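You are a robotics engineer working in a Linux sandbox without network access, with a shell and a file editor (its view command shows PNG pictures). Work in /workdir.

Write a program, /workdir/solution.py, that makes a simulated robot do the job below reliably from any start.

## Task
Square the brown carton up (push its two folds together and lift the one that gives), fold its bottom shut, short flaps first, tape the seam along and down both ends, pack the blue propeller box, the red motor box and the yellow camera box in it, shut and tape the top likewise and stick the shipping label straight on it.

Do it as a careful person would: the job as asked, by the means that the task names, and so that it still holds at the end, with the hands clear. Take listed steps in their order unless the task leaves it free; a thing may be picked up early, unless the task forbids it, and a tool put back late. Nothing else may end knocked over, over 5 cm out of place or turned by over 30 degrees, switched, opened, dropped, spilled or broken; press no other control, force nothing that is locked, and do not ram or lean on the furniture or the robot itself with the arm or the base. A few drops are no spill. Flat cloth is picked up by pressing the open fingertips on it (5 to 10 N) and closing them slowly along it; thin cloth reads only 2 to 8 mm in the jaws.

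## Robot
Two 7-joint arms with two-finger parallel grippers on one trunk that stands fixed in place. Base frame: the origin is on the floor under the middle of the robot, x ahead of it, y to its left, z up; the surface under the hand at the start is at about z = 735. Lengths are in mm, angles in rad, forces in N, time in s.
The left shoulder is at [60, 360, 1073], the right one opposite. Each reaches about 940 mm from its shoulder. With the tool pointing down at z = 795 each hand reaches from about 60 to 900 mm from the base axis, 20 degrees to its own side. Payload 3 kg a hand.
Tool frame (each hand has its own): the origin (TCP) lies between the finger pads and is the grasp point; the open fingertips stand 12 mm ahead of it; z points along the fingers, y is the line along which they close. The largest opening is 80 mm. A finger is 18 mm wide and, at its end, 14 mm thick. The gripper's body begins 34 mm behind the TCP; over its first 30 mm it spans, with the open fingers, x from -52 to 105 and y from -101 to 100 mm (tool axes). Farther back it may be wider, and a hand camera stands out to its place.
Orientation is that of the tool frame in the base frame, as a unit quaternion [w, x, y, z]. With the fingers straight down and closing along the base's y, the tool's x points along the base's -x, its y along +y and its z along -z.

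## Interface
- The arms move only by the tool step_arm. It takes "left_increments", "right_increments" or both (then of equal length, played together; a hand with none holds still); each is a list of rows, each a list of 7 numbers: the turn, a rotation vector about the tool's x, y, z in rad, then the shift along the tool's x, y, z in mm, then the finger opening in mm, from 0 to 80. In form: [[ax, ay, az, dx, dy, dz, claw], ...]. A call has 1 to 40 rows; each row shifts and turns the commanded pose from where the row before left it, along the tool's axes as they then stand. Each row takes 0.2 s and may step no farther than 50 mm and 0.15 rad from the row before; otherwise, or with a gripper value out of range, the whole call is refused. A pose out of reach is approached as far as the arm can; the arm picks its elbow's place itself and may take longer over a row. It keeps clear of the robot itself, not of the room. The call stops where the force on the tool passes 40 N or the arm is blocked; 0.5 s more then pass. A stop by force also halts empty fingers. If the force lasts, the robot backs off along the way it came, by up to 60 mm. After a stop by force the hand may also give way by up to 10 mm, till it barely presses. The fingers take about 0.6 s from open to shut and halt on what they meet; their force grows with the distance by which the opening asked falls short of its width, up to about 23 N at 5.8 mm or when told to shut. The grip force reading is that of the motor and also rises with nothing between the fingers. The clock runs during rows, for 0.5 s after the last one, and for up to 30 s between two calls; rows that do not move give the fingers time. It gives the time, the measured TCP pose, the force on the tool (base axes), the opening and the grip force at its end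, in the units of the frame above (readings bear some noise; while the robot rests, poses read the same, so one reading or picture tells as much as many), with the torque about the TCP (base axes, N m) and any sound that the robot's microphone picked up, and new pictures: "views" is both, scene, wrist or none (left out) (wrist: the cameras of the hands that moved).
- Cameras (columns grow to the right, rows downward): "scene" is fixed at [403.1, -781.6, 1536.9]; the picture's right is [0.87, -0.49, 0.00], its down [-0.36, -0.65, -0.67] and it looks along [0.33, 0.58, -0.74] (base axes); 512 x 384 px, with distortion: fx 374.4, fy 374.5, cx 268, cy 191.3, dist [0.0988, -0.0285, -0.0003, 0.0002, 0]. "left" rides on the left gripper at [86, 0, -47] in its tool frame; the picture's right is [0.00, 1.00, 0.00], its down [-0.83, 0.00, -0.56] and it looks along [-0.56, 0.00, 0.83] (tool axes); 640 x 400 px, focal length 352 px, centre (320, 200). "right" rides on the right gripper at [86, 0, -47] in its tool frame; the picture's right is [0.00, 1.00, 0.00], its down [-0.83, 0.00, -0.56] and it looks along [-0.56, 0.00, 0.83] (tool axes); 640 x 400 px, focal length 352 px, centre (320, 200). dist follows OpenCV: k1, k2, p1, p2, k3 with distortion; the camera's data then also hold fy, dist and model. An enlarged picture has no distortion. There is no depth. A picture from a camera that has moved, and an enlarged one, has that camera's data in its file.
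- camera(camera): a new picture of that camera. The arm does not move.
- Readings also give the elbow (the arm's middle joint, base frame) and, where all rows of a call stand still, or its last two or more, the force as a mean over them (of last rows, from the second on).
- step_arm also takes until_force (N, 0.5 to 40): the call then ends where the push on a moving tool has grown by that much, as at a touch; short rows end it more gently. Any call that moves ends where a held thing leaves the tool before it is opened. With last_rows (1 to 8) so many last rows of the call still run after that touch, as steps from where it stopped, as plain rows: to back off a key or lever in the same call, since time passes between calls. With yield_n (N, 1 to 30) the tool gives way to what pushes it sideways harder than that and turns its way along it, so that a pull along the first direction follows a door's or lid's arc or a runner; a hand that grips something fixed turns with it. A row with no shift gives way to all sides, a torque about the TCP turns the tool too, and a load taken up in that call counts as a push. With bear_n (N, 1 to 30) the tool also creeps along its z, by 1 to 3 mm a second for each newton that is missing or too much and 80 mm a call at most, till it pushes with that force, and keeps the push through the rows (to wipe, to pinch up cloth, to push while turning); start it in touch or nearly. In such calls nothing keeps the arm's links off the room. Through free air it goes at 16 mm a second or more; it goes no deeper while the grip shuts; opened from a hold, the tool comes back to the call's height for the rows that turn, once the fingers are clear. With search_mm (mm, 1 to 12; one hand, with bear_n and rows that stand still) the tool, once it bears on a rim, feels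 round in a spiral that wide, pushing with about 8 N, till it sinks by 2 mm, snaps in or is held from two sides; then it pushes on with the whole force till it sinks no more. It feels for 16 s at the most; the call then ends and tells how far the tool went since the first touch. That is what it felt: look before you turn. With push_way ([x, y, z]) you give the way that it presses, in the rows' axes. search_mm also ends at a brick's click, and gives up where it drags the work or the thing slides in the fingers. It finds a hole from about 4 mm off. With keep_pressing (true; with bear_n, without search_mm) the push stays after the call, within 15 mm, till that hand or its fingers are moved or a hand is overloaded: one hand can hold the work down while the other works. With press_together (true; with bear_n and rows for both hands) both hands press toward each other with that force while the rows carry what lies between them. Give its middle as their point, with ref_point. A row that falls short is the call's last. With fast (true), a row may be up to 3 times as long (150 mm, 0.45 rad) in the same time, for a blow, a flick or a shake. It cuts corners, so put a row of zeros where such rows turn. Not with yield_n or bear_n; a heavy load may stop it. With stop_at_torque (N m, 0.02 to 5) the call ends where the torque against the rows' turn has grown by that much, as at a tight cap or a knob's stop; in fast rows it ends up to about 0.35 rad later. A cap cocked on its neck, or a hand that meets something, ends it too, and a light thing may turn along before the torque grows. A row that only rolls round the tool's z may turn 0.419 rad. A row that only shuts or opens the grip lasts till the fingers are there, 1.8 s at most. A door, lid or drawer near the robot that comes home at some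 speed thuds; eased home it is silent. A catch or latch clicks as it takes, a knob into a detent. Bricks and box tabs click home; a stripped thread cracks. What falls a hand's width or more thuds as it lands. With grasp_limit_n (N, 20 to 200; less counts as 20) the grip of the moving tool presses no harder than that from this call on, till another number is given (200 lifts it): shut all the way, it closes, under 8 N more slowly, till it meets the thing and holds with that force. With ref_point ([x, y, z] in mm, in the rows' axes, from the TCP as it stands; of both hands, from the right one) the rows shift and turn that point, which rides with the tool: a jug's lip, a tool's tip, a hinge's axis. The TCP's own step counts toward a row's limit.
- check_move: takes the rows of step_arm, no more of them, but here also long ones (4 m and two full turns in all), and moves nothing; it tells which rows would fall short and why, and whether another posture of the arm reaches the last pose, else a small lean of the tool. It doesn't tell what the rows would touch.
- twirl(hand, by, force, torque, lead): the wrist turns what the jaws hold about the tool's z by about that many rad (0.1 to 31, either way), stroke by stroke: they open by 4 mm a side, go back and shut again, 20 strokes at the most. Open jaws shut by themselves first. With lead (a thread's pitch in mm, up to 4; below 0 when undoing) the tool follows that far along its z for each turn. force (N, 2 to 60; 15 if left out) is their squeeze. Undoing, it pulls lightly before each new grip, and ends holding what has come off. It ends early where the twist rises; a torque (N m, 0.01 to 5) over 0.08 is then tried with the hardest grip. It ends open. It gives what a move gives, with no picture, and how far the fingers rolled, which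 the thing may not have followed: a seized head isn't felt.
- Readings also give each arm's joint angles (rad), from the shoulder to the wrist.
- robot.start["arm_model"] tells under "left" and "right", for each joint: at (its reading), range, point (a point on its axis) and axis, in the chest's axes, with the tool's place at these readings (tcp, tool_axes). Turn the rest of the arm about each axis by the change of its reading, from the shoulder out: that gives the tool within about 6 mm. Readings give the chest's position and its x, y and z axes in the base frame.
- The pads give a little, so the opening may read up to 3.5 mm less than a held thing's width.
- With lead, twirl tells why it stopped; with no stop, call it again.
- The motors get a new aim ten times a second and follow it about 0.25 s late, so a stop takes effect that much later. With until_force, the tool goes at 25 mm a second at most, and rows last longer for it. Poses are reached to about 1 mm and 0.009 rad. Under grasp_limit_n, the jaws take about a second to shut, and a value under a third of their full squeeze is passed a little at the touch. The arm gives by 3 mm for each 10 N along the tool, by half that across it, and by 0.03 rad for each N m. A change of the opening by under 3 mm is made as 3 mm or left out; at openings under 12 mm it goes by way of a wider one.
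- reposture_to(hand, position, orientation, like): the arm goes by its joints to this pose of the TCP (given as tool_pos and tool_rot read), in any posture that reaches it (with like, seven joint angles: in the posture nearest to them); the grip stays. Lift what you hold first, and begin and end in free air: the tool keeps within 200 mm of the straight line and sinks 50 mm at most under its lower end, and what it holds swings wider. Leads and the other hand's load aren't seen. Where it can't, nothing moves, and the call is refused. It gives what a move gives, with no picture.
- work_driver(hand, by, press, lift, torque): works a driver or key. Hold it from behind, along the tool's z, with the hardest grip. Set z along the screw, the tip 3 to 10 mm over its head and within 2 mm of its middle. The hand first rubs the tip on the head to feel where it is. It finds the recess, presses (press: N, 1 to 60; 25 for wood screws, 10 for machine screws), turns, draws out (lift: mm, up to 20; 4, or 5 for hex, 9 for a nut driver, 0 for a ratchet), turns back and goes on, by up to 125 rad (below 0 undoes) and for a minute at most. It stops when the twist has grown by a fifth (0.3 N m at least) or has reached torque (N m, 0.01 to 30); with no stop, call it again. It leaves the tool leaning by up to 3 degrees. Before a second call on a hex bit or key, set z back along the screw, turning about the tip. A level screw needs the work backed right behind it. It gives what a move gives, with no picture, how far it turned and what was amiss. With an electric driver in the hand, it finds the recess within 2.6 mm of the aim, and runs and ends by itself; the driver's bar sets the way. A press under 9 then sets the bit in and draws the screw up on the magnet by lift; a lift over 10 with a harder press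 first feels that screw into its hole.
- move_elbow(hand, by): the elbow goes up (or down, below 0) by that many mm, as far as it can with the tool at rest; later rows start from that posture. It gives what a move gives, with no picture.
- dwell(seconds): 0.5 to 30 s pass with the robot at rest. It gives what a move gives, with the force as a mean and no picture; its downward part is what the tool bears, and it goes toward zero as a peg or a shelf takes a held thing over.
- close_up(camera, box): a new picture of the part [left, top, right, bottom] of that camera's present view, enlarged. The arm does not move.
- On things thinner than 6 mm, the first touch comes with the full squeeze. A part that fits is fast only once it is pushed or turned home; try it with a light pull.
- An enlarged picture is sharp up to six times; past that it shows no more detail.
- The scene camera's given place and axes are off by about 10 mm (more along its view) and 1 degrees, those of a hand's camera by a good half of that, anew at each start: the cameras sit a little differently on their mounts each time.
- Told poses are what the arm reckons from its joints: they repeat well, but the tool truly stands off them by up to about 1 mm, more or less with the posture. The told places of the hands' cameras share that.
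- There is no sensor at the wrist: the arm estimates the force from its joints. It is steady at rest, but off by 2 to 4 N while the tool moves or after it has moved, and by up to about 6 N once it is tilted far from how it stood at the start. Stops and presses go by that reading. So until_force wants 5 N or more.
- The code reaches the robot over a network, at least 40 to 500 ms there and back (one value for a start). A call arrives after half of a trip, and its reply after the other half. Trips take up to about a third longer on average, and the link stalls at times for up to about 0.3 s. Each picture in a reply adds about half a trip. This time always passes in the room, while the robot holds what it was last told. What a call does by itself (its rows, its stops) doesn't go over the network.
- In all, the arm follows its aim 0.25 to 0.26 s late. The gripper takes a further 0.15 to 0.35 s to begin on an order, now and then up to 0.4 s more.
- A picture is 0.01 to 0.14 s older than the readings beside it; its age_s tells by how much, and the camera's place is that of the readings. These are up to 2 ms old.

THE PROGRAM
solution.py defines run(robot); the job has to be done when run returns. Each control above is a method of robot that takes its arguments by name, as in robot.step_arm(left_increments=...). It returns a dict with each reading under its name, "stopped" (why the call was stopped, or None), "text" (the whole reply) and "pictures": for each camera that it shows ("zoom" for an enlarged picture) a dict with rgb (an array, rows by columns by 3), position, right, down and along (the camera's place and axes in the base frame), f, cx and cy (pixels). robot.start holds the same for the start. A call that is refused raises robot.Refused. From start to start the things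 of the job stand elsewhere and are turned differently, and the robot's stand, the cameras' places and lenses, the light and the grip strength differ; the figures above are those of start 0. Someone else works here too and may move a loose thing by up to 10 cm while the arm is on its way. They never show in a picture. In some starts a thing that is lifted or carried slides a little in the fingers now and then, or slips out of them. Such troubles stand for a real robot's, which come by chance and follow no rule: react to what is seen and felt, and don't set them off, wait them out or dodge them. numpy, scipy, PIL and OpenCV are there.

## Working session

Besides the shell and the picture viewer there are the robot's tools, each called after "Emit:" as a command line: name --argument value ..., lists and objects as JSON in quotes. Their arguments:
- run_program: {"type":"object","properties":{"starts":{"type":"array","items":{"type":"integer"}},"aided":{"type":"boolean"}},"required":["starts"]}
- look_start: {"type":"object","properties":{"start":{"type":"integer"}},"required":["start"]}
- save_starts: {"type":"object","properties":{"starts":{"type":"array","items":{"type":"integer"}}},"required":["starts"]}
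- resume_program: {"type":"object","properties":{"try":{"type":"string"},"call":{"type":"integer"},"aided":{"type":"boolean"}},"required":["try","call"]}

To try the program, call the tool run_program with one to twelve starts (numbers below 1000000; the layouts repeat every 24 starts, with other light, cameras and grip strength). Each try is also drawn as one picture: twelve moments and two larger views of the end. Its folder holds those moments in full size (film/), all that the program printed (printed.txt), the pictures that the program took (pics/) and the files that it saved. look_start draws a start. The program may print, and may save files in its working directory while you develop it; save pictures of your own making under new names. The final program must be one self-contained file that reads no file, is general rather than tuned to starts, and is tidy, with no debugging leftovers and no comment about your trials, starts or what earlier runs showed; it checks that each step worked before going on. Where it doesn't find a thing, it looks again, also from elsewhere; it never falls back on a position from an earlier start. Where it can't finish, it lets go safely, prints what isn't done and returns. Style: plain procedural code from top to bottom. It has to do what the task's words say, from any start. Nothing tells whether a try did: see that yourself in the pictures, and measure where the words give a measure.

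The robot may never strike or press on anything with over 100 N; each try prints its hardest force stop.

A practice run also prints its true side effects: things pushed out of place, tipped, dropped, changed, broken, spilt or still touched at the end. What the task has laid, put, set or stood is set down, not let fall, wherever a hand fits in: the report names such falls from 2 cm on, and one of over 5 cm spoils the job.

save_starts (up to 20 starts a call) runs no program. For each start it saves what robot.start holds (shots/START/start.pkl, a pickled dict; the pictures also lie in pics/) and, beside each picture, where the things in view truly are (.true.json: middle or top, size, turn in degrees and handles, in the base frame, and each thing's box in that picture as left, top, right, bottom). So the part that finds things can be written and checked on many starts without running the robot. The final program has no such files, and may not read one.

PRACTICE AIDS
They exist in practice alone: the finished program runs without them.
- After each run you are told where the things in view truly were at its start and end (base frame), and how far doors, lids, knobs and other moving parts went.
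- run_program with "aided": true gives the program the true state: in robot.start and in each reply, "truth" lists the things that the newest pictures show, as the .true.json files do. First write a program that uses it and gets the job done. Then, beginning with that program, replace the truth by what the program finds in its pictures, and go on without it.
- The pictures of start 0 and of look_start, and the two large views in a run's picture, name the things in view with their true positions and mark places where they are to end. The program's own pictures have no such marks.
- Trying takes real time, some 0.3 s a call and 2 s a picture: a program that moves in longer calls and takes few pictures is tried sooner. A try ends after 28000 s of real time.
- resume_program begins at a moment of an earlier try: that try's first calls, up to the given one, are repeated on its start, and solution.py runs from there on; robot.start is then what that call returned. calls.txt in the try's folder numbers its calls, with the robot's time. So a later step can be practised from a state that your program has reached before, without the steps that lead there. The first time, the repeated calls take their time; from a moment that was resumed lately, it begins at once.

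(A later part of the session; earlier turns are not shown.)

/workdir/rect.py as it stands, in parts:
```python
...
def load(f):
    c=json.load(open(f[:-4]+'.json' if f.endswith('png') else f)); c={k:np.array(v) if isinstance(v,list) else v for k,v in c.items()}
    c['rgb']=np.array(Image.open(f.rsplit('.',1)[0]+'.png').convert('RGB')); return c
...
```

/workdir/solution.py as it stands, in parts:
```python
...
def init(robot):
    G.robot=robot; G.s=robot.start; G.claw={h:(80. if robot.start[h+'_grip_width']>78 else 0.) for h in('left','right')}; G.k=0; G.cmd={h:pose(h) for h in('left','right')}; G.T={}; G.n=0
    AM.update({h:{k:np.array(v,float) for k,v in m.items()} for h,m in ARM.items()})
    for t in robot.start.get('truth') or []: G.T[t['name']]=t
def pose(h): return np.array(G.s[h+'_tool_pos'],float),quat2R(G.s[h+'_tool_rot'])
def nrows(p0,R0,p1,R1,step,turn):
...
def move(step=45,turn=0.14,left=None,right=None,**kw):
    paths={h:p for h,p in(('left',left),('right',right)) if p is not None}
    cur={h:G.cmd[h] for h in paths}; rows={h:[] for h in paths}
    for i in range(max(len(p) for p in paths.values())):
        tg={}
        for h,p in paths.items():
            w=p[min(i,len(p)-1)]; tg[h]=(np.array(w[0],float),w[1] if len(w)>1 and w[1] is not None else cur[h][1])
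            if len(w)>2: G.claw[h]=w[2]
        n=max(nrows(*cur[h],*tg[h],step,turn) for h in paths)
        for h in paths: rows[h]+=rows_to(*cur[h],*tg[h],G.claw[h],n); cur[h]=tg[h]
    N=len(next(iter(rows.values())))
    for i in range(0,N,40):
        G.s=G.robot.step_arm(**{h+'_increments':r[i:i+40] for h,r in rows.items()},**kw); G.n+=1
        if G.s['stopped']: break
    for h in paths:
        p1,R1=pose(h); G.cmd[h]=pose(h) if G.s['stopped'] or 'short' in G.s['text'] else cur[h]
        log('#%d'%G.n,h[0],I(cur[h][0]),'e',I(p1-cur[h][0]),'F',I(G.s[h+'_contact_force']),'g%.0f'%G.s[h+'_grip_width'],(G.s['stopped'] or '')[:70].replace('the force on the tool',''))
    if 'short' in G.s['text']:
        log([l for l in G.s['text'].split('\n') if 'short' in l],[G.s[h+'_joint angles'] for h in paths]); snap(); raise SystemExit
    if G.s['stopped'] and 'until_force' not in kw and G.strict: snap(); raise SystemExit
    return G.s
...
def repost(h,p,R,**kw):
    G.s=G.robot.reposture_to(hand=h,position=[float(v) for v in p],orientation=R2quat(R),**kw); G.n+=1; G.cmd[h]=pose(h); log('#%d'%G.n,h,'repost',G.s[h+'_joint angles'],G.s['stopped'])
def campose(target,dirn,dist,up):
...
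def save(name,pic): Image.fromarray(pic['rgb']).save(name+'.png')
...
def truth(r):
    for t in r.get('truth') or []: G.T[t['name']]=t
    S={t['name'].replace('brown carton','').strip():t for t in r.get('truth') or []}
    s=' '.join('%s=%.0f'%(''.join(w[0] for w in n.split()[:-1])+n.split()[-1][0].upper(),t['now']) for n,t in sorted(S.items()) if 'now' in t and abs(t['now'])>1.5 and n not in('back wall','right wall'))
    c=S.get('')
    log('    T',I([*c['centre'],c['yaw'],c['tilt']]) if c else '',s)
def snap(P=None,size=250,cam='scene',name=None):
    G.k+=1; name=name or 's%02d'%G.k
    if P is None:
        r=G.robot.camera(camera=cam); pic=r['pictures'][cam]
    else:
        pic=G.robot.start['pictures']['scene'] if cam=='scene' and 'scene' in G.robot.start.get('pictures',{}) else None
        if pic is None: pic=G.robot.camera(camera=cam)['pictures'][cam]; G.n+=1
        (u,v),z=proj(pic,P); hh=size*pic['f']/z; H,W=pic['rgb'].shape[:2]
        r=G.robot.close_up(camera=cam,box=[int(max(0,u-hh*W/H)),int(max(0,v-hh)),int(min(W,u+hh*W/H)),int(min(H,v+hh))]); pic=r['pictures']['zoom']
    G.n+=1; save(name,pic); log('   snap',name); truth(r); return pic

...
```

View /workdir/v/a.png

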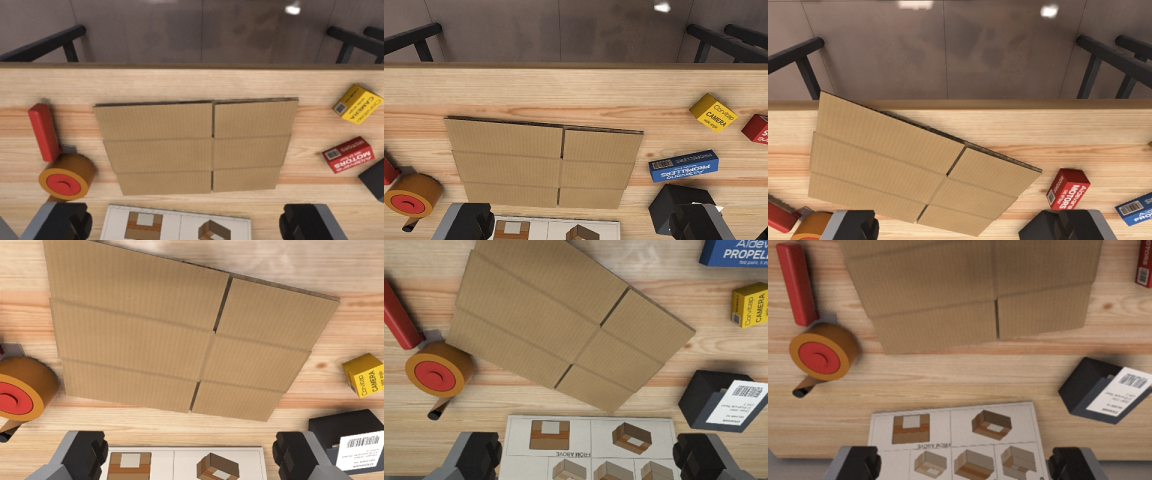

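```bash
mkdir -p /workdir/src /workdir/data; cd /workdir; cat > src/1core.py <<'E'
"""Erect a carton, pack three boxes in it, tape it shut and label it.

Lengths are in mm and angles in degrees. A pose is (position, rotation matrix), and a waypoint
is a pose with an optional finger opening. A place on the table is (x, y, yaw).
"""
from types import SimpleNamespace

import cv2
import numpy as np
from scipy.optimize import least_squares
from scipy.spatial.transform import Rotation

X, Y, Z = np.eye(3)
HANDS = ('left', 'right')
SHOULDER = {'left': np.array([60., 360., 1073.]), 'right': np.array([60., -360., 1073.])}
TABLE = 735.
SAFE = 1090.            # a fingertip at this height clears everything on the table

S = SimpleNamespace()   # the robot, its last readings and what is known of the scene


class Trouble(Exception):
    """A step did not work."""


# ---------------------------------------------------------------- geometry

def vec(*values):
    return np.array(values, float)


def unit(v):
    return np.asarray(v, float) / np.linalg.norm(v)


def sin(angle):
    return np.sin(np.radians(angle))


def cos(angle):
    return np.cos(np.radians(angle))


def wrap(angle, period=360):
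    return (angle + period / 2) % period - period / 2


def bearing(v):
    return np.degrees(np.arctan2(v[1], v[0]))


def rot(axis, angle):
    return Rotation.from_rotvec(unit(axis) * np.radians(angle)).as_matrix()


def frame(z, x):
    """The tool's orientation with its fingers along z and its camera side toward x."""
    z = unit(z)
    x = unit(x - z * (x @ z))
    return np.column_stack([x, np.cross(z, x), z])


DOWN = frame(-Z, -X)


def pointing(azimuth, pitch, roll=0):
    """The hand points toward the azimuth and down by the pitch; unrolled, its camera is on top."""
    return rot(Z, azimuth) @ rot(Y, pitch) @ rot(X, roll) @ frame(X, Z)


def axes(place, z=TABLE):
    """The origin, forward axis and left axis of a place."""
    return vec(place[0], place[1], z), rot(Z, place[2]) @ X, rot(Z, place[2]) @ Y


def shifted(waypoint, by):
    return (waypoint[0] + by, *waypoint[1:])


def touching(point, normal, R):
    """The waypoint at which the shut fingertips just touch a surface at this point."""
    corners = np.array([R @ vec(x, y, 12) for x in (-9, 9) for y in (-14, 14)])
    depth = corners @ normal
    return point - corners[depth < depth.min() + 1].mean(0), R, 0


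# ---------------------------------------------------------------- motion

def pose(hand):
    w, x, y, z = S.now[hand + '_tool_rot']
    return vec(*S.now[hand + '_tool_pos']), Rotation.from_quat([x, y, z, w]).as_matrix()


def force(hand):
    return vec(*S.now[hand + '_contact_force'])


def width(hand):
    return S.now[hand + '_grip_width']


def heard(sound):
    return sound in S.sounds


def move(step=45, turn=8, **options):
    """Take the hands named in the options through their waypoints, side by side."""
    paths = {hand: options.pop(hand) for hand in HANDS if hand in options}
    rows = {hand: [] for hand in paths}
    for i in range(max(map(len, paths.values()))):
        goals = {hand: path[min(i, len(path) - 1)] for hand, path in paths.items()}
        turns = {hand: Rotation.from_matrix(S.aim[hand][1].T @ goals[hand][1]).as_rotvec() for hand in paths}
        count = int(np.ceil(max(max(np.linalg.norm(goals[hand][0] - S.aim[hand][0]) / step,
                                    np.degrees(np.linalg.norm(turns[hand])) / turn, 1) for hand in paths)))
        for hand, goal in goals.items():
            p, R = S.aim[hand]
            if len(goal) > 2:
                S.claw[hand] = goal[2]
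            for k in range(count):
                now = R @ Rotation.from_rotvec(turns[hand] * k / count).as_matrix()
                row = [*turns[hand] / count, *now.T @ (goal[0] - p) / count, S.claw[hand]]
                rows[hand].append([float(v) for v in row])
            S.aim[hand] = goal[:2]
    S.sounds = ''
    for i in range(0, max(map(len, rows.values())), 40):
        S.now = S.robot.step_arm(**{hand + '_increments': r[i:i + 40] for hand, r in rows.items()}, **options)
        S.sounds += ' '.join(line for line in S.now['text'].split('\n') if line.startswith('heard'))
        if S.now['stopped'] or 'short' in S.now['text']:
            for hand in paths:
                S.aim[hand] = pose(hand)
            if 'until_force' in options and S.now['stopped']:
                return True
            raise Trouble('a move ended early: ' + (S.now['stopped'] or 'out of reach'))
    return False


def go(hand, *waypoints, **options):
    return move(**{hand: waypoints}, **options)


def grip(hand, opening, **options):
    """Set the fingers, give them time, and tell how wide they stand."""
    go(hand, *[(*S.aim[hand], opening)] * 3, **options)
    return width(hand)


def lean_and_spin(R):
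    """Split an orientation into a lean from straight down and a spin about the vertical."""
    axis = np.cross(-Z, R[:, 2])
    lean = axis / max(np.linalg.norm(axis), 1e-9) * np.arccos(np.clip(-R[2, 2], -1, 1))
    return lean, bearing(Rotation.from_rotvec(-lean).as_matrix() @ R @ DOWN.T @ X)


def swing(hand, start, goal):
    """Waypoints from one pose to another that turn the wrist the way its last joint allows."""
    side = 1 if hand == 'left' else -1
    ends = []
    for p, R in (start[:2], goal[:2]):
        lean, spin = lean_and_spin(R)
        middle = bearing(p - 207 * R[:, 2] - SHOULDER[hand]) - 45 * side
        ends.append(vec(*p, *lean, middle + wrap(spin - middle)))
    change = ends[1] - ends[0]
    count = int(max(abs(change[6]) / 24, np.linalg.norm(change[3:6]) / .4)) + 1
    steps = [ends[0] + change * k / count for k in range(1, count + 1)]
    return [(s[:3], Rotation.from_rotvec(s[3:6]).as_matrix() @ rot(Z, s[6]) @ DOWN, *goal[2:]) for s in steps]


def route(hand, goal, over):
    """Waypoints up to the height 'over', across and down to the goal."""
    p, R = S.aim[hand]
    up, across = (vec(*p[:2], max(p[2], over)), R), (vec(*goal[0][:2], max(goal[0][2], over)), *goal[1:])
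    return [up, *swing(hand, up, across), goal]


def travel(over=SAFE, **goals):
    """Bring hands through free air to their goals."""
    routes = {hand: route(hand, goal, over) for hand, goal in goals.items()}
    longest = max(map(len, routes.values()))
    move(**{hand: r[:-1] + r[-2:-1] * (longest - len(r)) + r[-1:] for hand, r in routes.items()})
    for hand, goal in goals.items():
        if np.linalg.norm(pose(hand)[0] - goal[0]) > 3:
            S.aim[hand] = pose(hand)
            go(hand, goal)


def begin(robot):
    S.robot, S.now, S.sounds = robot, robot.start, ''
    S.aim = {hand: pose(hand) for hand in HANDS}
    S.claw = {hand: 80 for hand in HANDS}
    S.mount = {hand: np.zeros(6) for hand in HANDS}

E
cat > src/dev.py <<'E'

# ================================================================ DEV ONLY
import pickle, os, time
from PIL import Image
np.set_printoptions(suppress=True,precision=2,linewidth=200)
D=SimpleNamespace(n=0,k=0,T={},pics=[],verbose=True,tag='')
def log(*a):
    with open('log.txt','a') as f: print(*a,file=f)
def I(v): return '('+','.join('%d'%round(float(x)) for x in v)+')'
def truth(r,show=True):
    for t in r.get('truth') or []: D.T[t['name']]=t
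    Q={t['name'].replace('brown carton','').strip():t for t in r.get('truth') or []}
    s=' '.join('%s=%.0f'%(''.join(w[0] for w in n.split()[:-1])+n.split()[-1][0].upper(),t['now']) for n,t in sorted(Q.items()) if 'now' in t and abs(t['now'])>1.5 and n not in('back wall','right wall'))
    c=Q.get('')
    if show and Q: log('    T',I([*c['centre'],c['yaw'],c['tilt']]) if c else '',s)
class Spy:
    def __init__(s,r): s.r=r; s.start=r.start; s.Refused=r.Refused
    def __getattr__(s,name):
        f=getattr(s.r,name)
        def call(**kw):
            r=f(**kw); D.n+=1
            if name=='camera':
                truth(r,False); D.pics.append((D.n,kw['camera'],r['pictures'][kw['camera']],r.get('truth')))
            elif 'left_tool_pos' in r and D.verbose:
                o='#%d'%D.n
                for h in HANDS:
                    if h+'_increments' in kw or kw.get('hand')==h:
                        p=np.array(r[h+'_tool_pos']); q=np.array(r[h+'_joint angles']); lo,hi=np.array(RANGE).T; m=np.minimum(q-lo,hi-q)
                        o+=' %s%s e%s F%s g%.0f'%(h[0],I(p),I(p-S.aim[h][0]),I(r[h+'_contact_force']),r[h+'_grip_width'])+(' j%d!%.2f'%(m.argmin()+1,m.min()) if m.min()<.15 else '')
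                x=[l for l in r['text'].split('\n') if not l.startswith(('left','right','time','chest','stopped')) and l]
                log(o,(r['stopped'] or '')[:90],' '.join(x)[:150])
            return r
        return call
RANGE=[[-2.86234, 2.86234], [-1.72788, 1.72788], [-2.86234, 2.86234], [0.10472, 3.03687], [-2.86234, 2.86234], [-0.57596, 3.12414], [-3.64774, 2.07694]]
def snap(P=None,size=250,cam='scene'):
    D.k+=1; name='s%02d'%D.k; R=S.robot.r
    if P is None: r=R.camera(camera=cam); pic=r['pictures'][cam]
    else:
        if not hasattr(D,'scene'):
            D.scene=R.start.get('pictures',{}).get('scene')
            if D.scene is None: D.scene=R.camera(camera=cam)['pictures'][cam]; D.n+=1
        pic=D.scene; d=np.array(P)-pic['position']; z=d@pic['along']; u=pic['cx']+pic['f']*(d@pic['right'])/z; v=pic['cy']+pic['f']*(d@pic['down'])/z
        hh=size*pic['f']/z; H,W=pic['rgb'].shape[:2]
        r=R.close_up(camera=cam,box=[int(max(0,u-hh*W/H)),int(max(0,v-hh)),int(min(W,u+hh*W/H)),int(min(H,v+hh))]); pic=r['pictures']['zoom']
    D.n+=1; Image.fromarray(pic['rgb']).save(name+'.png'); log('   snap',name); truth(r); return pic
def tr(): truth(S.robot.r.camera(camera='scene')); D.n+=1
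def thing(n):
    t=D.T.get(n); log('    ',n,t and {k:v for k,v in t.items() if k in('centre','yaw','tilt')}); return t
def joints(): log('    q',*[np.round(S.now[h+'_joint angles'],2) for h in HANDS])
def mark(name):
    log('== %s call %d t=%.0f'%(name,D.n,S.now['time_s']))
    pickle.dump(({k:v for k,v in vars(S).items() if k not in('robot','now')},D.n,D.T,getattr(D,'scene',None)),open('mark_%s.pkl'%name,'wb'))
def restore(path):
    st,D.n,D.T,sc=pickle.load(open(path,'rb')); vars(S).update(st)
    if sc is not None: D.scene=sc
def dump(): pickle.dump((D.pics,{k:v for k,v in vars(S).items() if k not in('robot','now')}),open('pics.pkl','wb'))
E
cat > build.sh <<'E'
#!/bin/bash
# build.sh [devrun.py]: final = src/[1-9]*.py ; dev = final + dev.py + run override on stdin
cd /workdir; cat src/[1-9]*.py > solution.py
if [ "$1" = dev ]; then cat src/dev.py - >> solution.py; fi
python3 -m py_compile solution.py
E
chmod +x build.sh; ./build.sh dev <<'E'
def run(robot):
    begin(Spy(robot))
    V=[((vec(400,200,1130),DOWN),(vec(400,-380,1130),DOWN)),
       ((vec(600,260,1080),rot(Z,-90)@DOWN),(vec(600,-440,1080),rot(Z,90)@DOWN)),
       ((vec(600,120,1000),rot(Z,50)@DOWN),(vec(600,-300,1000),rot(Z,-50)@DOWN)),
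       ((vec(560,160,930),DOWN),(vec(560,-400,930),DOWN))]
    for l,r in V:
        travel(over=0,left=l,right=r)
        for h in HANDS: S.robot.camera(camera=h)
    dump()
E
```

```text
(no output)
```

Emit:
run_program --starts '[5,12,19,20]' --aided true

```text
start 5: the program ran to its end; ended at 17 s after 12 calls; force stops 0; side effects: none; picture: runs/036_start5/film.png
truly, at the start (base frame, mm): brown carton middle [770.0, -228.0, 737.0], turned -95.0 degrees; blue propeller box middle [734.0, 2.0, 750.0], turned -73.0 degrees; brown carton inside top [725.0, -224.0, 823.0], turned -95.0 degrees; red motor box middle [630.0, 151.0, 752.0], turned -101.0 degrees; yellow camera box middle [588.0, 17.0, 752.0], turned 58.0 degrees; shipping label middle [846.0, 39.0, 810.0], turned -103.0 degrees; brown carton front bottom flap middle [676.0, -219.0, 737.0], turned to 0.0 degrees (shut 90.0, open 0.0); brown carton left bottom flap middle [684.0, -185.0, 744.0], turned to 0.0 degrees (shut 90.0, open 0.0); brown carton back bottom flap middle [660.0, -388.0, 747.0], turned to 0.0 degrees (shut 90.0, open 0.0); brown carton right bottom flap middle [661.0, -424.0, 740.0], turned to -0.0 degrees (shut 90.0, open 0.0); brown carton left wall middle [773.0, -193.0, 744.0], turned to 2.0 degrees (shut 90.0, open 0.0); brown carton back wall middle [754.0, -397.0, 747.0], turned to 178.0 degrees (shut 90.0, open 0.0)
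truly, at the end (base frame, mm): brown carton middle [770.0, -228.0, 737.0], turned -95.0 degrees; blue propeller box middle [734.0, 2.0, 750.0], turned -73.0 degrees; brown carton inside top [725.0, -224.0, 823.0], turned -95.0 degrees; red motor box middle [630.0, 151.0, 752.0], turned -101.0 degrees; yellow camera box middle [588.0, 17.0, 752.0], turned 58.0 degrees; shipping label middle [846.0, 39.0, 810.0], turned -103.0 degrees; brown carton back bottom flap middle [660.0, -388.0, 747.0], turned to 0.0 degrees (shut 90.0, open 0.0); brown carton right bottom flap middle [661.0, -424.0, 740.0], turned to -0.0 degrees (shut 90.0, open 0.0); brown carton back wall middle [754.0, -397.0, 747.0], turned to 178.0 degrees (shut 90.0, open 0.0); brown carton right wall middle [751.0, -432.0, 740.0], turned to 2.0 degrees (shut 90.0, open 0.0); brown carton front bottom flap middle [676.0, -219.0, 737.0], turned to 0.0 degrees (shut 90.0, open 0.0); brown carton left bottom flap middle [684.0, -185.0, 744.0], turned to 0.0 degrees (shut 90.0, open 0.0); brown carton back top flap middle [847.0, -406.0, 747.0], turned to 0.0 degrees (shut 90.0, open 0.0); brown carton right top flap middle [840.0, -441.0, 740.0], turned to -0.0 degrees (shut 90.0, open 0.0); brown carton left wall middle [773.0, -193.0, 744.0], turned to 2.0 degrees (shut 90.0, open 0.0); label feeder middle [871.0, 33.0, 772.0], turned -103.0 degrees
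truly, parts that move: brown carton front bottom flap turns from 90 (shut) to 0 (open) degrees: 0 at the start, 0 to 0 on the way, 0 at the end; brown carton left bottom flap turns from 90 (shut) to 0 (open) degrees: 0 at the start, 0 to 0 on the way, 0 at the end; brown carton back bottom flap turns from 90 (shut) to 0 (open) degrees: 0 at the start, 0 to 0 on the way, 0 at the end; brown carton right bottom flap turns from 90 (shut) to 0 (open) degrees: -0 at the start, -0 to -0 on the way, -0 at the end; brown carton left wall turns from 90 (shut) to 0 (open) degrees: 2 at the start, 2 to 2 on the way, 2 at the end; brown carton back wall turns from 90 (shut) to 0 (open) degrees: 178 at the start, 178 to 178 on the way, 178 at the end; brown carton right wall turns from 90 (shut) to 0 (open) degrees: 2 at the start, 2 to 2 on the way, 2 at the end; brown carton right top flap turns from 90 (shut) to 0 (open) degrees: -0 at the start, -0 to -0 on the way, -0 at the end

start 12: the program ran to its end; ended at 16 s after 12 calls; force stops 0; side effects: none; picture: runs/036_start12/film.png
truly, at the start (base frame, mm): blue propeller box middle [628.0, 103.0, 750.0], turned 33.0 degrees; brown carton inside top [608.0, -270.0, 823.0], turned -102.0 degrees; red motor box middle [564.0, 0.0, 752.0], turned 4.0 degrees; yellow camera box middle [672.0, -52.0, 752.0], turned -147.0 degrees; shipping label middle [809.0, -38.0, 810.0], turned -74.0 degrees; brown carton back bottom flap middle [525.0, -426.0, 747.0], turned to 0.0 degrees (shut 90.0, open 0.0); brown carton front bottom flap middle [560.0, -260.0, 737.0], turned to 0.0 degrees (shut 90.0, open 0.0); brown carton right bottom flap middle [521.0, -462.0, 740.0], turned to -0.0 degrees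 (shut 90.0, open 0.0); brown carton back wall middle [616.0, -446.0, 747.0], turned to 178.0 degrees (shut 90.0, open 0.0); brown carton left bottom flap middle [571.0, -227.0, 744.0], turned to 0.0 degrees (shut 90.0, open 0.0); brown carton right wall middle [609.0, -480.0, 740.0], turned to 2.0 degrees (shut 90.0, open 0.0); brown carton left wall middle [659.0, -245.0, 744.0], turned to 2.0 degrees (shut 90.0, open 0.0); brown carton back top flap middle [708.0, -465.0, 747.0], turned to 0.0 degrees (shut 90.0, open 0.0); brown carton front top flap middle [744.0, -299.0, 737.0], turned to 0.0 degrees (shut 90.0, open 0.0); brown carton left top flap middle [747.0, -264.0, 744.0], turned to 0.0 degrees (shut 90.0, open 0.0); red tape gun middle [659.0, -662.0, 764.0], turned -2.0 degrees
truly, at the end (base frame, mm): blue propeller box middle [628.0, 103.0, 750.0], turned 33.0 degrees; brown carton inside top [608.0, -270.0, 823.0], turned -102.0 degrees; red motor box middle [564.0, 0.0, 752.0], turned 4.0 degrees; yellow camera box middle [672.0, -52.0, 752.0], turned -147.0 degrees; shipping label middle [809.0, -38.0, 810.0], turned -74.0 degrees; brown carton back bottom flap middle [525.0, -426.0, 747.0], turned to 0.0 degrees (shut 90.0, open 0.0); brown carton back wall middle [616.0, -446.0, 747.0], turned to 178.0 degrees (shut 90.0, open 0.0); brown carton right bottom flap middle [521.0, -462.0, 740.0], turned to -0.0 degrees (shut 90.0, open 0.0); brown carton right wall middle [609.0, -480.0, 740.0], turned to 2.0 degrees (shut 90.0, open 0.0); brown carton front bottom flap middle [560.0, -260.0, 737.0], turned to 0.0 degrees (shut 90.0, open 0.0); brown carton back top flap middle [708.0, -465.0, 747.0], turned to 0.0 degrees (shut 90.0, open 0.0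); brown carton left bottom flap middle [571.0, -227.0, 744.0], turned to 0.0 degrees (shut 90.0, open 0.0); brown carton left wall middle [659.0, -245.0, 744.0], turned to 2.0 degrees (shut 90.0, open 0.0); brown carton front top flap middle [744.0, -299.0, 737.0], turned to 0.0 degrees (shut 90.0, open 0.0); brown carton left top flap middle [747.0, -264.0, 744.0], turned to 0.0 degrees (shut 90.0, open 0.0); red tape gun middle [659.0, -662.0, 764.0], turned -2.0 degrees
truly, parts that move: brown carton back bottom flap turns from 90 (shut) to 0 (open) degrees: 0 at the start, 0 to 0 on the way, 0 at the end; brown carton front bottom flap turns from 90 (shut) to 0 (open) degrees: 0 at the start, 0 to 0 on the way, 0 at the end; brown carton right bottom flap turns from 90 (shut) to 0 (open) degrees: -0 at the start, -0 to -0 on the way, -0 at the end; brown carton back wall turns from 90 (shut) to 0 (open) degrees: 178 at the start, 178 to 178 on the way, 178 at the end; brown carton left bottom flap turns from 90 (shut) to 0 (open) degrees: 0 at the start, 0 to 0 on the way, 0 at the end; brown carton right wall turns from 90 (shut) to 0 (open) degrees: 2 at the start, 2 to 2 on the way, 2 at the end; brown carton left wall turns from 90 (shut) to 0 (open) degrees: 2 at the start, 2 to 2 on the way, 2 at the end; brown carton back top flap turns from 90 (shut) to 0 (open) degrees: 0 at the start, 0 to 0 on the way, 0 at the end

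start 19: the program ran to its end; ended at 19 s after 12 calls; force stops 0; side effects: none; picture: runs/036_start19/film.png
truly, at the start (base frame, mm): brown carton middle [684.0, -137.0, 737.0], turned -121.0 degrees; blue propeller box middle [490.0, 69.0, 750.0], turned 89.0 degrees; brown carton inside top [646.0, -114.0, 823.0], turned -121.0 degrees; red motor box middle [598.0, 295.0, 752.0], turned -165.0 degrees; yellow camera box middle [572.0, 103.0, 752.0], turned -160.0 degrees; shipping label middle [752.0, 120.0, 810.0], turned -97.0 degrees; brown carton back bottom flap middle [515.0, -233.0, 747.0], turned to 0.0 degrees (shut 90.0, open 0.0); brown carton right bottom flap middle [500.0, -265.0, 740.0], turned to -0.0 degrees (shut 90.0, open 0.0); brown carton back wall middle [596.0, -282.0, 747.0], turned to 178.0 degrees (shut 90.0, open 0.0); label feeder middle [778.0, 117.0, 772.0], turned -97.0 degrees; brown carton right wall middle [577.0, -312.0, 740.0], turned to 2.0 degrees (shut 90.0, open 0.0); brown carton front bottom flap middle [604.0, -88.0, 737.0], turned to 0.0 degrees (shut 90.0, open 0.0); brown carton left bottom flap middle [625.0, -60.0, 744.0], turned to 0.0 degrees (shut 90.0, open 0.0); brown carton left wall middle [702.0, -107.0, 744.0], turned to 2.0 degrees (shut 90.0, open 0.0); brown carton back top flap middle [676.0, -331.0, 747.0], turned to 0.0 degrees (shut 90.0, open 0.0); brown carton right top flap middle [654.0, -359.0, 740.0], turned to -0.0 degrees (shut 90.0, open 0.0)
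truly, at the end (base frame, mm): brown carton middle [684.0, -137.0, 737.0], turned -121.0 degrees; blue propeller box middle [490.0, 69.0, 750.0], turned 89.0 degrees; red motor box middle [598.0, 295.0, 752.0], turned -165.0 degrees; yellow camera box middle [572.0, 103.0, 752.0], turned -160.0 degrees; shipping label middle [752.0, 120.0, 810.0], turned -97.0 degrees; brown carton right wall middle [577.0, -312.0, 740.0], turned to 2.0 degrees (shut 90.0, open 0.0); brown carton right top flap middle [654.0, -359.0, 740.0], turned to -0.0 degrees (shut 90.0, open 0.0); brown carton back wall middle [596.0, -282.0, 747.0], turned to 178.0 degrees (shut 90.0, open 0.0); brown carton back top flap middle [676.0, -331.0, 747.0], turned to 0.0 degrees (shut 90.0, open 0.0); red tape gun middle [670.0, -484.0, 764.0], turned 8.0 degrees; brown carton right bottom flap middle [500.0, -265.0, 740.0], turned to -0.0 degrees (shut 90.0, open 0.0); brown carton back bottom flap middle [515.0, -233.0, 747.0], turned to 0.0 degrees (shut 90.0, open 0.0); label feeder middle [778.0, 117.0, 772.0], turned -97.0 degrees; brown carton left bottom flap middle [625.0, -60.0, 744.0], turned to 0.0 degrees (shut 90.0, open 0.0); brown carton front bottom flap middle [604.0, -88.0, 737.0], turned to 0.0 degrees (shut 90.0, open 0.0); brown carton front top flap middle [764.0, -186.0, 737.0], turned to 0.0 degrees (shut 90.0, open 0.0)
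truly, parts that move: brown carton back bottom flap turns from 90 (shut) to 0 (open) degrees: 0 at the start, 0 to 0 on the way, 0 at the end; brown carton right bottom flap turns from 90 (shut) to 0 (open) degrees: -0 at the start, -0 to -0 on the way, -0 at the end; brown carton back wall turns from 90 (shut) to 0 (open) degrees: 178 at the start, 178 to 178 on the way, 178 at the end; brown carton right wall turns from 90 (shut) to 0 (open) degrees: 2 at the start, 2 to 2 on the way, 2 at the end; brown carton front bottom flap turns from 90 (shut) to 0 (open) degrees: 0 at the start, 0 to 0 on the way, 0 at the end; brown carton left bottom flap turns from 90 (shut) to 0 (open) degrees: 0 at the start, 0 to 0 on the way, 0 at the end; brown carton left wall turns from 90 (shut) to 0 (open) degrees: 2 at the start, 2 to 2 on the way, 2 at the end; brown carton back top flap turns from 90 (shut) to 0 (open) degrees: 0 at the start, 0 to 0 on the way, 0 at the end

start 20: the program ran to its end; ended at 16 s after 12 calls; force stops 0; side effects: none; picture: runs/036_start20/film.png
truly, at the start (base frame, mm): brown carton middle [589.0, -142.0, 737.0], turned -81.0 degrees; blue propeller box middle [582.0, 205.0, 750.0], turned 156.0 degrees; brown carton inside top [545.0, -149.0, 823.0], turned -81.0 degrees; red motor box middle [574.0, 67.0, 752.0], turned 17.0 degrees; yellow camera box middle [587.0, 319.0, 752.0], turned 66.0 degrees; shipping label middle [814.0, 70.0, 810.0], turned -107.0 degrees; brown carton back wall middle [614.0, -310.0, 747.0], turned to 178.0 degrees (shut 90.0, open 0.0); brown carton back top flap middle [707.0, -296.0, 747.0], turned to 0.0 degrees (shut 90.0, open 0.0); brown carton back bottom flap middle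 [521.0, -324.0, 747.0], turned to 0.0 degrees (shut 90.0, open 0.0); brown carton left wall middle [583.0, -107.0, 744.0], turned to 2.0 degrees (shut 90.0, open 0.0); brown carton front top flap middle [681.0, -128.0, 737.0], turned to 0.0 degrees (shut 90.0, open 0.0); brown carton right bottom flap middle [530.0, -358.0, 740.0], turned to -0.0 degrees (shut 90.0, open 0.0); brown carton left top flap middle [672.0, -94.0, 744.0], turned to 0.0 degrees (shut 90.0, open 0.0); brown carton front bottom flap middle [496.0, -156.0, 737.0], turned to 0.0 degrees (shut 90.0, open 0.0); brown carton left bottom flap middle [494.0, -121.0, 744.0], turned to 0.0 degrees (shut 90.0, open 0.0); label feeder middle [839.0, 62.0, 772.0], turned -107.0 degrees
truly, at the end (base frame, mm): brown carton middle [589.0, -142.0, 737.0], turned -81.0 degrees; blue propeller box middle [582.0, 205.0, 750.0], turned 156.0 degrees; red motor box middle [574.0, 67.0, 752.0], turned 17.0 degrees; yellow camera box middle [587.0, 319.0, 752.0], turned 66.0 degrees; shipping label middle [814.0, 70.0, 810.0], turned -107.0 degrees; brown carton right bottom flap middle [530.0, -358.0, 740.0], turned to -0.0 degrees (shut 90.0, open 0.0); brown carton back bottom flap middle [521.0, -324.0, 747.0], turned to 0.0 degrees (shut 90.0, open 0.0); brown carton back wall middle [614.0, -310.0, 747.0], turned to 178.0 degrees (shut 90.0, open 0.0); brown carton back top flap middle [707.0, -296.0, 747.0], turned to 0.0 degrees (shut 90.0, open 0.0); red tape gun middle [710.0, -517.0, 764.0], turned -12.0 degrees; brown carton front bottom flap middle [496.0, -156.0, 737.0], turned to 0.0 degrees (shut 90.0, open 0.0); brown carton left wall middle [583.0, -107.0, 744.0], turned to 2.0 degrees (shut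 90.0, open 0.0); brown carton left top flap middle [672.0, -94.0, 744.0], turned to 0.0 degrees (shut 90.0, open 0.0); label feeder middle [839.0, 62.0, 772.0], turned -107.0 degrees; brown carton left bottom flap middle [494.0, -121.0, 744.0], turned to 0.0 degrees (shut 90.0, open 0.0); brown carton front top flap middle [681.0, -128.0, 737.0], turned to 0.0 degrees (shut 90.0, open 0.0)
truly, parts that move: brown carton back wall turns from 90 (shut) to 0 (open) degrees: 178 at the start, 178 to 178 on the way, 178 at the end; brown carton back top flap turns from 90 (shut) to 0 (open) degrees: 0 at the start, 0 to 0 on the way, 0 at the end; brown carton back bottom flap turns from 90 (shut) to 0 (open) degrees: 0 at the start, 0 to 0 on the way, 0 at the end; brown carton left wall turns from 90 (shut) to 0 (open) degrees: 2 at the start, 2 to 2 on the way, 2 at the end; brown carton front top flap turns from 90 (shut) to 0 (open) degrees: 0 at the start, 0 to 0 on the way, 0 at the end; brown carton right bottom flap turns from 90 (shut) to 0 (open) degrees: -0 at the start, -0 to -0 on the way, -0 at the end; brown carton left top flap turns from 90 (shut) to 0 (open) degrees: 0 at the start, 0 to 0 on the way, 0 at the end; brown carton front bottom flap turns from 90 (shut) to 0 (open) degrees: 0 at the start, 0 to 0 on the way, 0 at the end
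```

```bash
cd /workdir; cat runs/036_start5/log.txt; python3 - <<'E'
import pickle,numpy as np,cv2
rows=[]
for n in (5,19):
    pics,_=pickle.load(open(f'runs/036_start{n}/pics.pkl','rb'))
    for h in('left','right'): rows.append(np.hstack([p['rgb'] for _,c,p,_ in pics if c==h]))
cv2.imwrite('v/a.png',cv2.resize(np.vstack(rows),None,fx=.6,fy=.6,interpolation=cv2.INTER_AREA)[...,::-1])
E
```

```text
#1 l(400,200,1130) e(0,0,0) F(1,-2,-1) g80 r(400,-381,1130) e(0,-1,0) F(0,-1,1) g80  
#4 l(600,260,1080) e(0,0,0) F(-1,0,0) g80 r(600,-440,1080) e(0,0,0) F(-2,0,0) g80  
#7 l(600,120,1001) e(0,0,1) F(1,0,1) g80 r(600,-300,1001) e(0,0,1) F(-2,-1,0) g80  
#10 l(560,160,930) e(0,0,0) F(0,0,-1) g80 r(560,-400,930) e(0,0,0) F(0,-2,-1) g80  
```

View /workdir/v/a.png

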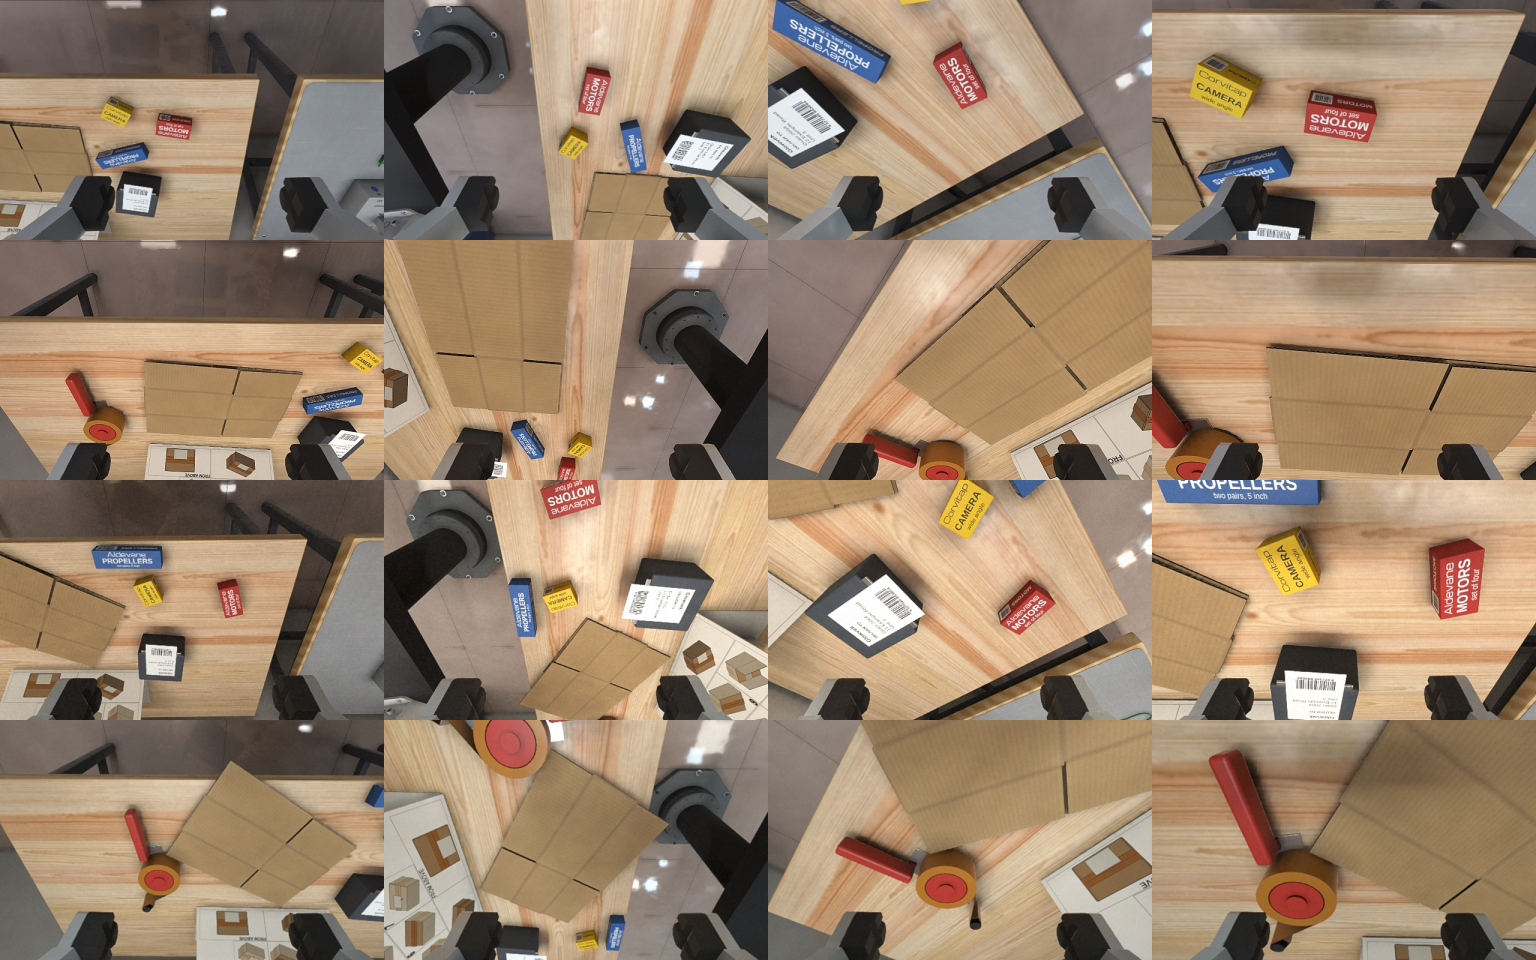

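```bash
cd /workdir; cat > src/2see.py <<'E'

# ---------------------------------------------------------------- pictures

def photograph(hand):
    picture = S.robot.camera(camera=hand)['pictures'][hand]
    return dict(picture, hand=hand, opening=width(hand))


def camera(picture, mount=None):
    """The place and axes of the camera, corrected for how it sits on its mount."""
    mount = S.mount[picture['hand']] if mount is None else mount
    R = np.column_stack([picture['right'], picture['down'], picture['along']])
    return picture['position'] + R @ mount[:3], R @ Rotation.from_rotvec(np.radians(mount[3:])).as_matrix()


def project(picture, points):
    """Pixel columns and rows of points in the base frame."""
    p, R = camera(picture)
    q = (points - p) @ R
    return q[..., :2] / np.maximum(q[..., 2:], 1e-3) * picture['f'] + vec(picture['cx'] - .5, picture['cy'] - .5)


def on_plane(picture, pixels, z, mount=None):
    """The points at height z that these pixels show."""
    p, R = camera(picture, mount)
    flat = (pixels - vec(picture['cx'] - .5, picture['cy'] - .5)) / picture['f']
    rays = np.concatenate([flat, np.ones_like(flat[..., :1])], -1) @ R.T
    return p + rays * ((z - p[2]) / rays[..., 2:])


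def sample(image, pixels):
    """Values of an image between its pixels."""
    flat = pixels.reshape(-1, 2).astype(np.float32)
    padded = np.concatenate([flat, np.zeros((-len(flat) % 1000, 2), np.float32)]).reshape(-1, 1000, 2)
    values = cv2.remap(image, padded, None, cv2.INTER_LINEAR, borderMode=cv2.BORDER_REPLICATE)
    return values.reshape(-1, *image.shape[2:])[:len(flat)].reshape(*pixels.shape[:-1], *image.shape[2:])


def in_view(picture, pixels):
    """Which pixels lie in the picture and are not covered by the camera's own fingers."""
    u, v = pixels[..., 0], pixels[..., 1]
    rows, columns = picture['rgb'].shape[:2]
    aside = np.abs(u - picture['cx']) - 3.6 * picture['opening'] / 2
    finger = (v > 262) & (aside > -40) & (aside < 85 + 1.1 * (v - 262))
    return (u > 2) & (v > 2) & (u < columns - 3) & (v < rows - 3) & ~finger


def grid(xs, ys, z):
    return np.stack(np.broadcast_arrays(xs[:, None], ys[None, :], z), -1)


def calibrate(pictures):
    """Find how the cameras sit on their mounts: every view must put the table's grain in the same place."""
    size, half, search = 1.25, 14, 14
    floor = grid(np.arange(400, 1000, size), np.arange(-850, 550, size), TABLE)
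    maps = []
    for picture in pictures:
        pixels = project(picture, floor)
        grey = np.log(sample(cv2.GaussianBlur(picture['rgb'].astype(np.float32).mean(2), (0, 0), .7), pixels) + 20)
        seen = cv2.erode(in_view(picture, pixels).astype(np.uint8), np.ones((2 * half + 1,) * 2), borderValue=0)
        maps.append((cv2.GaussianBlur(grey, (0, 0), .8) - cv2.GaussianBlur(grey, (0, 0), 4), seen))
    pairs = []
    for i, j in zip(*np.triu_indices(len(pictures), 1)):
        (a, seen_a), (b, seen_b) = maps[i], maps[j]
        shared = seen_a & cv2.erode(seen_b, np.ones((2 * search + 1,) * 2), borderValue=0)
        corners = cv2.goodFeaturesToTrack(np.clip(a, -.03, .03), 250, .002, 12, mask=shared, blockSize=15)
        found = []
        for c, r in [] if corners is None else corners[:, 0].astype(int):
            reach = half + search
            match = cv2.matchTemplate(b[r - reach:r + reach + 1, c - reach:c + reach + 1],
                                      a[r - half:r + half + 1, c - half:c + half + 1], cv2.TM_CCOEFF_NORMED)
            m, n = np.unravel_index(match.argmax(), match.shape)
            if match.max() > .65 and 0 < min(m, n) and max(m, n) < 2 * search:
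                peak = [(v[0] - v[2]) / (2 * (v[0] - 2 * v[1] + v[2]) - 1e-9)
                        for v in (match[m - 1:m + 2, n], match[m, n - 1:n + 2])]
                found.append([floor[r, c], floor[r, c] + size * vec(m - search + peak[0], n - search + peak[1], 0)])
        if found:
            found = np.array(found)
            pairs.append([(pictures[k], project(pictures[k], found[:, end])) for end, k in enumerate((i, j))])

    def misfit(mounts):
        mount = dict(zip(HANDS, mounts.reshape(2, 6)))
        gaps = [np.subtract(*[on_plane(p, pixels, TABLE, mount[p['hand']])[:, :2] for p, pixels in pair])
                for pair in pairs]
        return np.linalg.norm(np.concatenate(gaps), axis=1), np.concatenate(gaps)

    mounts = np.zeros(12)
    for scale in (8, 5, 3, 2, 1.5, 1, 1, .7, .7):
        weights = 1 / (1 + (misfit(mounts)[0][:, None] / scale) ** 2)
        mounts = least_squares(lambda m: np.append(misfit(m)[1] * weights, m * np.tile([.2] * 3 + [2] * 3, 2)),
                               mounts, max_nfev=3).x
    S.mount = dict(zip(HANDS, mounts.reshape(2, 6)))
    return misfit(mounts)[0]
E
cat > off.py <<'E'
import glob,pickle,time,sys
for f in sorted(glob.glob('/workdir/src/[1-9]*.py')): exec(open(f).read())
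np.set_printoptions(suppress=True,precision=2,linewidth=200)
def load(path,opening=80):
    pics,st=pickle.load(open(path+'/pics.pkl','rb')); T={}
    for *_,t in pics:
        for x in t or []: T[x['name']]=x
    S.mount={h:np.zeros(6) for h in HANDS}
    return [dict(dict(opening=opening),**{**p,'hand':c,'truth':{x['name']:x for x in t or []},'n':n}) for n,c,p,t in pics],T,st
def show(ims,cols=3,sc=1,out='v/a.png'):
    ims=list(ims)+[0*ims[0]]*(-len(ims)%cols)
    cv2.imwrite(out,cv2.resize(np.vstack([np.hstack(ims[i:i+cols]) for i in range(0,len(ims),cols)]),None,fx=sc,fy=sc,interpolation=cv2.INTER_AREA)[...,::-1])
E
cat > t.py <<'E'
exec(open('off.py').read())
for n in (5,12,19,20):
    P,T,_=load(f'runs/036_start{n}'); t=time.time(); r=calibrate(P); print(n,round(time.time()-t,1),len(r),(r<1).sum(),(r<.5).sum(),S.mount['left'],S.mount['right'])
    m=dict(S.mount); S.mount={h:np.zeros(6) for h in HANDS}; r=calibrate(P[:6]); print('        ',len(r),(r<1).sum(),(r<.5).sum(),S.mount['left'],S.mount['right'])
E
python3 t.py
```

```text
5 4.3 2550 1010 594 [-2.21  7.01 -2.31  0.18 -0.22 -0.45] [-2.87 -2.28  5.58  0.22  0.03 -0.51]
         1533 589 366 [-2.    6.63 -1.91  0.14 -0.24 -0.47] [-3.19 -1.96  5.55  0.25  0.06 -0.51]
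12 3.7 2572 1020 691 [-2.52 -1.87  7.25  0.    0.26  0.12] [ 0.12  0.73 -3.35  0.43  0.17 -0.29]
         1525 606 399 [-2.53 -2.15  7.55 -0.02  0.25  0.12] [-0.1   0.86 -3.41  0.44  0.19 -0.3 ]
19 3.7 1996 669 354 [ 2.47 -1.83  0.33  0.05  0.14  0.78] [-5.67  1.02 -0.79  0.14 -0.18 -0.13]
         1181 399 215 [ 2.93 -2.1   0.98  0.03  0.08  0.79] [-5.43  1.46 -1.33  0.18 -0.2  -0.15]
20 4.5 2274 734 382 [ 0.42  0.92 -7.08 -0.07 -0.53  0.24] [-1.42 -6.68 -0.94 -0.34 -0.42 -0.22]
         1410 412 209 [ 0.54  0.52 -6.56 -0.12 -0.55  0.26] [-1.84 -7.14 -0.33 -0.38 -0.37 -0.24]
```

```bash
cd /workdir; cat > t.py <<'E'
exec(open('off.py').read())
ims=[]
for n in (5,12,19,20):
    P,T,_=load(f'runs/036_start{n}')
    for p in P[:2]:
        L=np.log(cv2.GaussianBlur(p['rgb'].astype(np.float32),(0,0),1)+8)
        px=project(p,grid(np.arange(560,850,5.),np.arange(-700,250,5.),TABLE)); ok=in_view(p,px); w=sample(L,px)[ok]
        a=L[...,0]-L[...,1]; b=L[...,1]-L[...,2]
        c=T['brown carton back wall']['centre'] if p['hand']=='right' else T['brown carton left wall']['centre']; k=sample(L,project(p,vec(*c)[None]+grid(np.arange(-20,20,3.),np.arange(-20,20,3.),0))).reshape(-1,3).mean(0)
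        br=w[w[:,0]>np.percentile(w[:,0],60)]; m=np.median(br,0)
        o=''
        for nm in('blue propeller box','red motor box','yellow camera box'):
            if nm in p['truth'] and p['hand']=='left':
                q=np.median(sample(L,project(p,vec(*T[nm]['centre'])[None]+grid(np.arange(-17,17,2.),np.arange(-17,17,2.),17))).reshape(-1,3),0); o+=' %s %.2f %.2f'%(nm[0],q[0]-q[1],q[1]-q[2])
        print(n,p['hand'][0],'wood',np.exp(m).round(),'%.2f %.2f'%(m[0]-m[1],m[1]-m[2]),'card',np.exp(k).round(),'%.2f %.2f'%(k[0]-k[1],k[1]-k[2]),o)
        if p['hand']=='right' and n in(5,20) or n==12 and p['hand']=='left':
            ims+=[p['rgb'],cv2.applyColorMap(np.clip((b-a)*400+80,0,255).astype('u1'),cv2.COLORMAP_TURBO)[...,::-1]]
show(ims,2,.9)
E
python3 t.py
```

```text
5 l wood [201. 172. 141.] 0.15 0.20 card [164. 137. 100.] 0.18 0.31  b -0.09 -0.24 r 0.43 0.03 y 0.15 0.96
5 r wood [221. 181. 142.] 0.20 0.24 card [179. 144. 101.] 0.22 0.35 
12 l wood [253. 222. 191.] 0.13 0.15 card [223. 175. 133.] 0.24 0.28  b -0.12 -0.22 r 0.48 0.01 y 0.11 0.77
12 r wood [234. 193. 156.] 0.19 0.22 card [195. 156. 113.] 0.22 0.32 Traceback (most recent call last):
  File "/workdir/t.py", line 9, in <module>
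    c=T['brown carton back wall']['centre'] if p['hand']=='right' else T['brown carton left wall']['centre']; k=sample(L,project(p,vec(*c)[None]+grid(np.arange(-20,20,3.),np.arange(-20,20,3.),0))).reshape(-1,3).mean(0)
                                                                       ~^^^^^^^^^^^^^^^^^^^^^^^^^^
KeyError: 'brown carton left wall'
```

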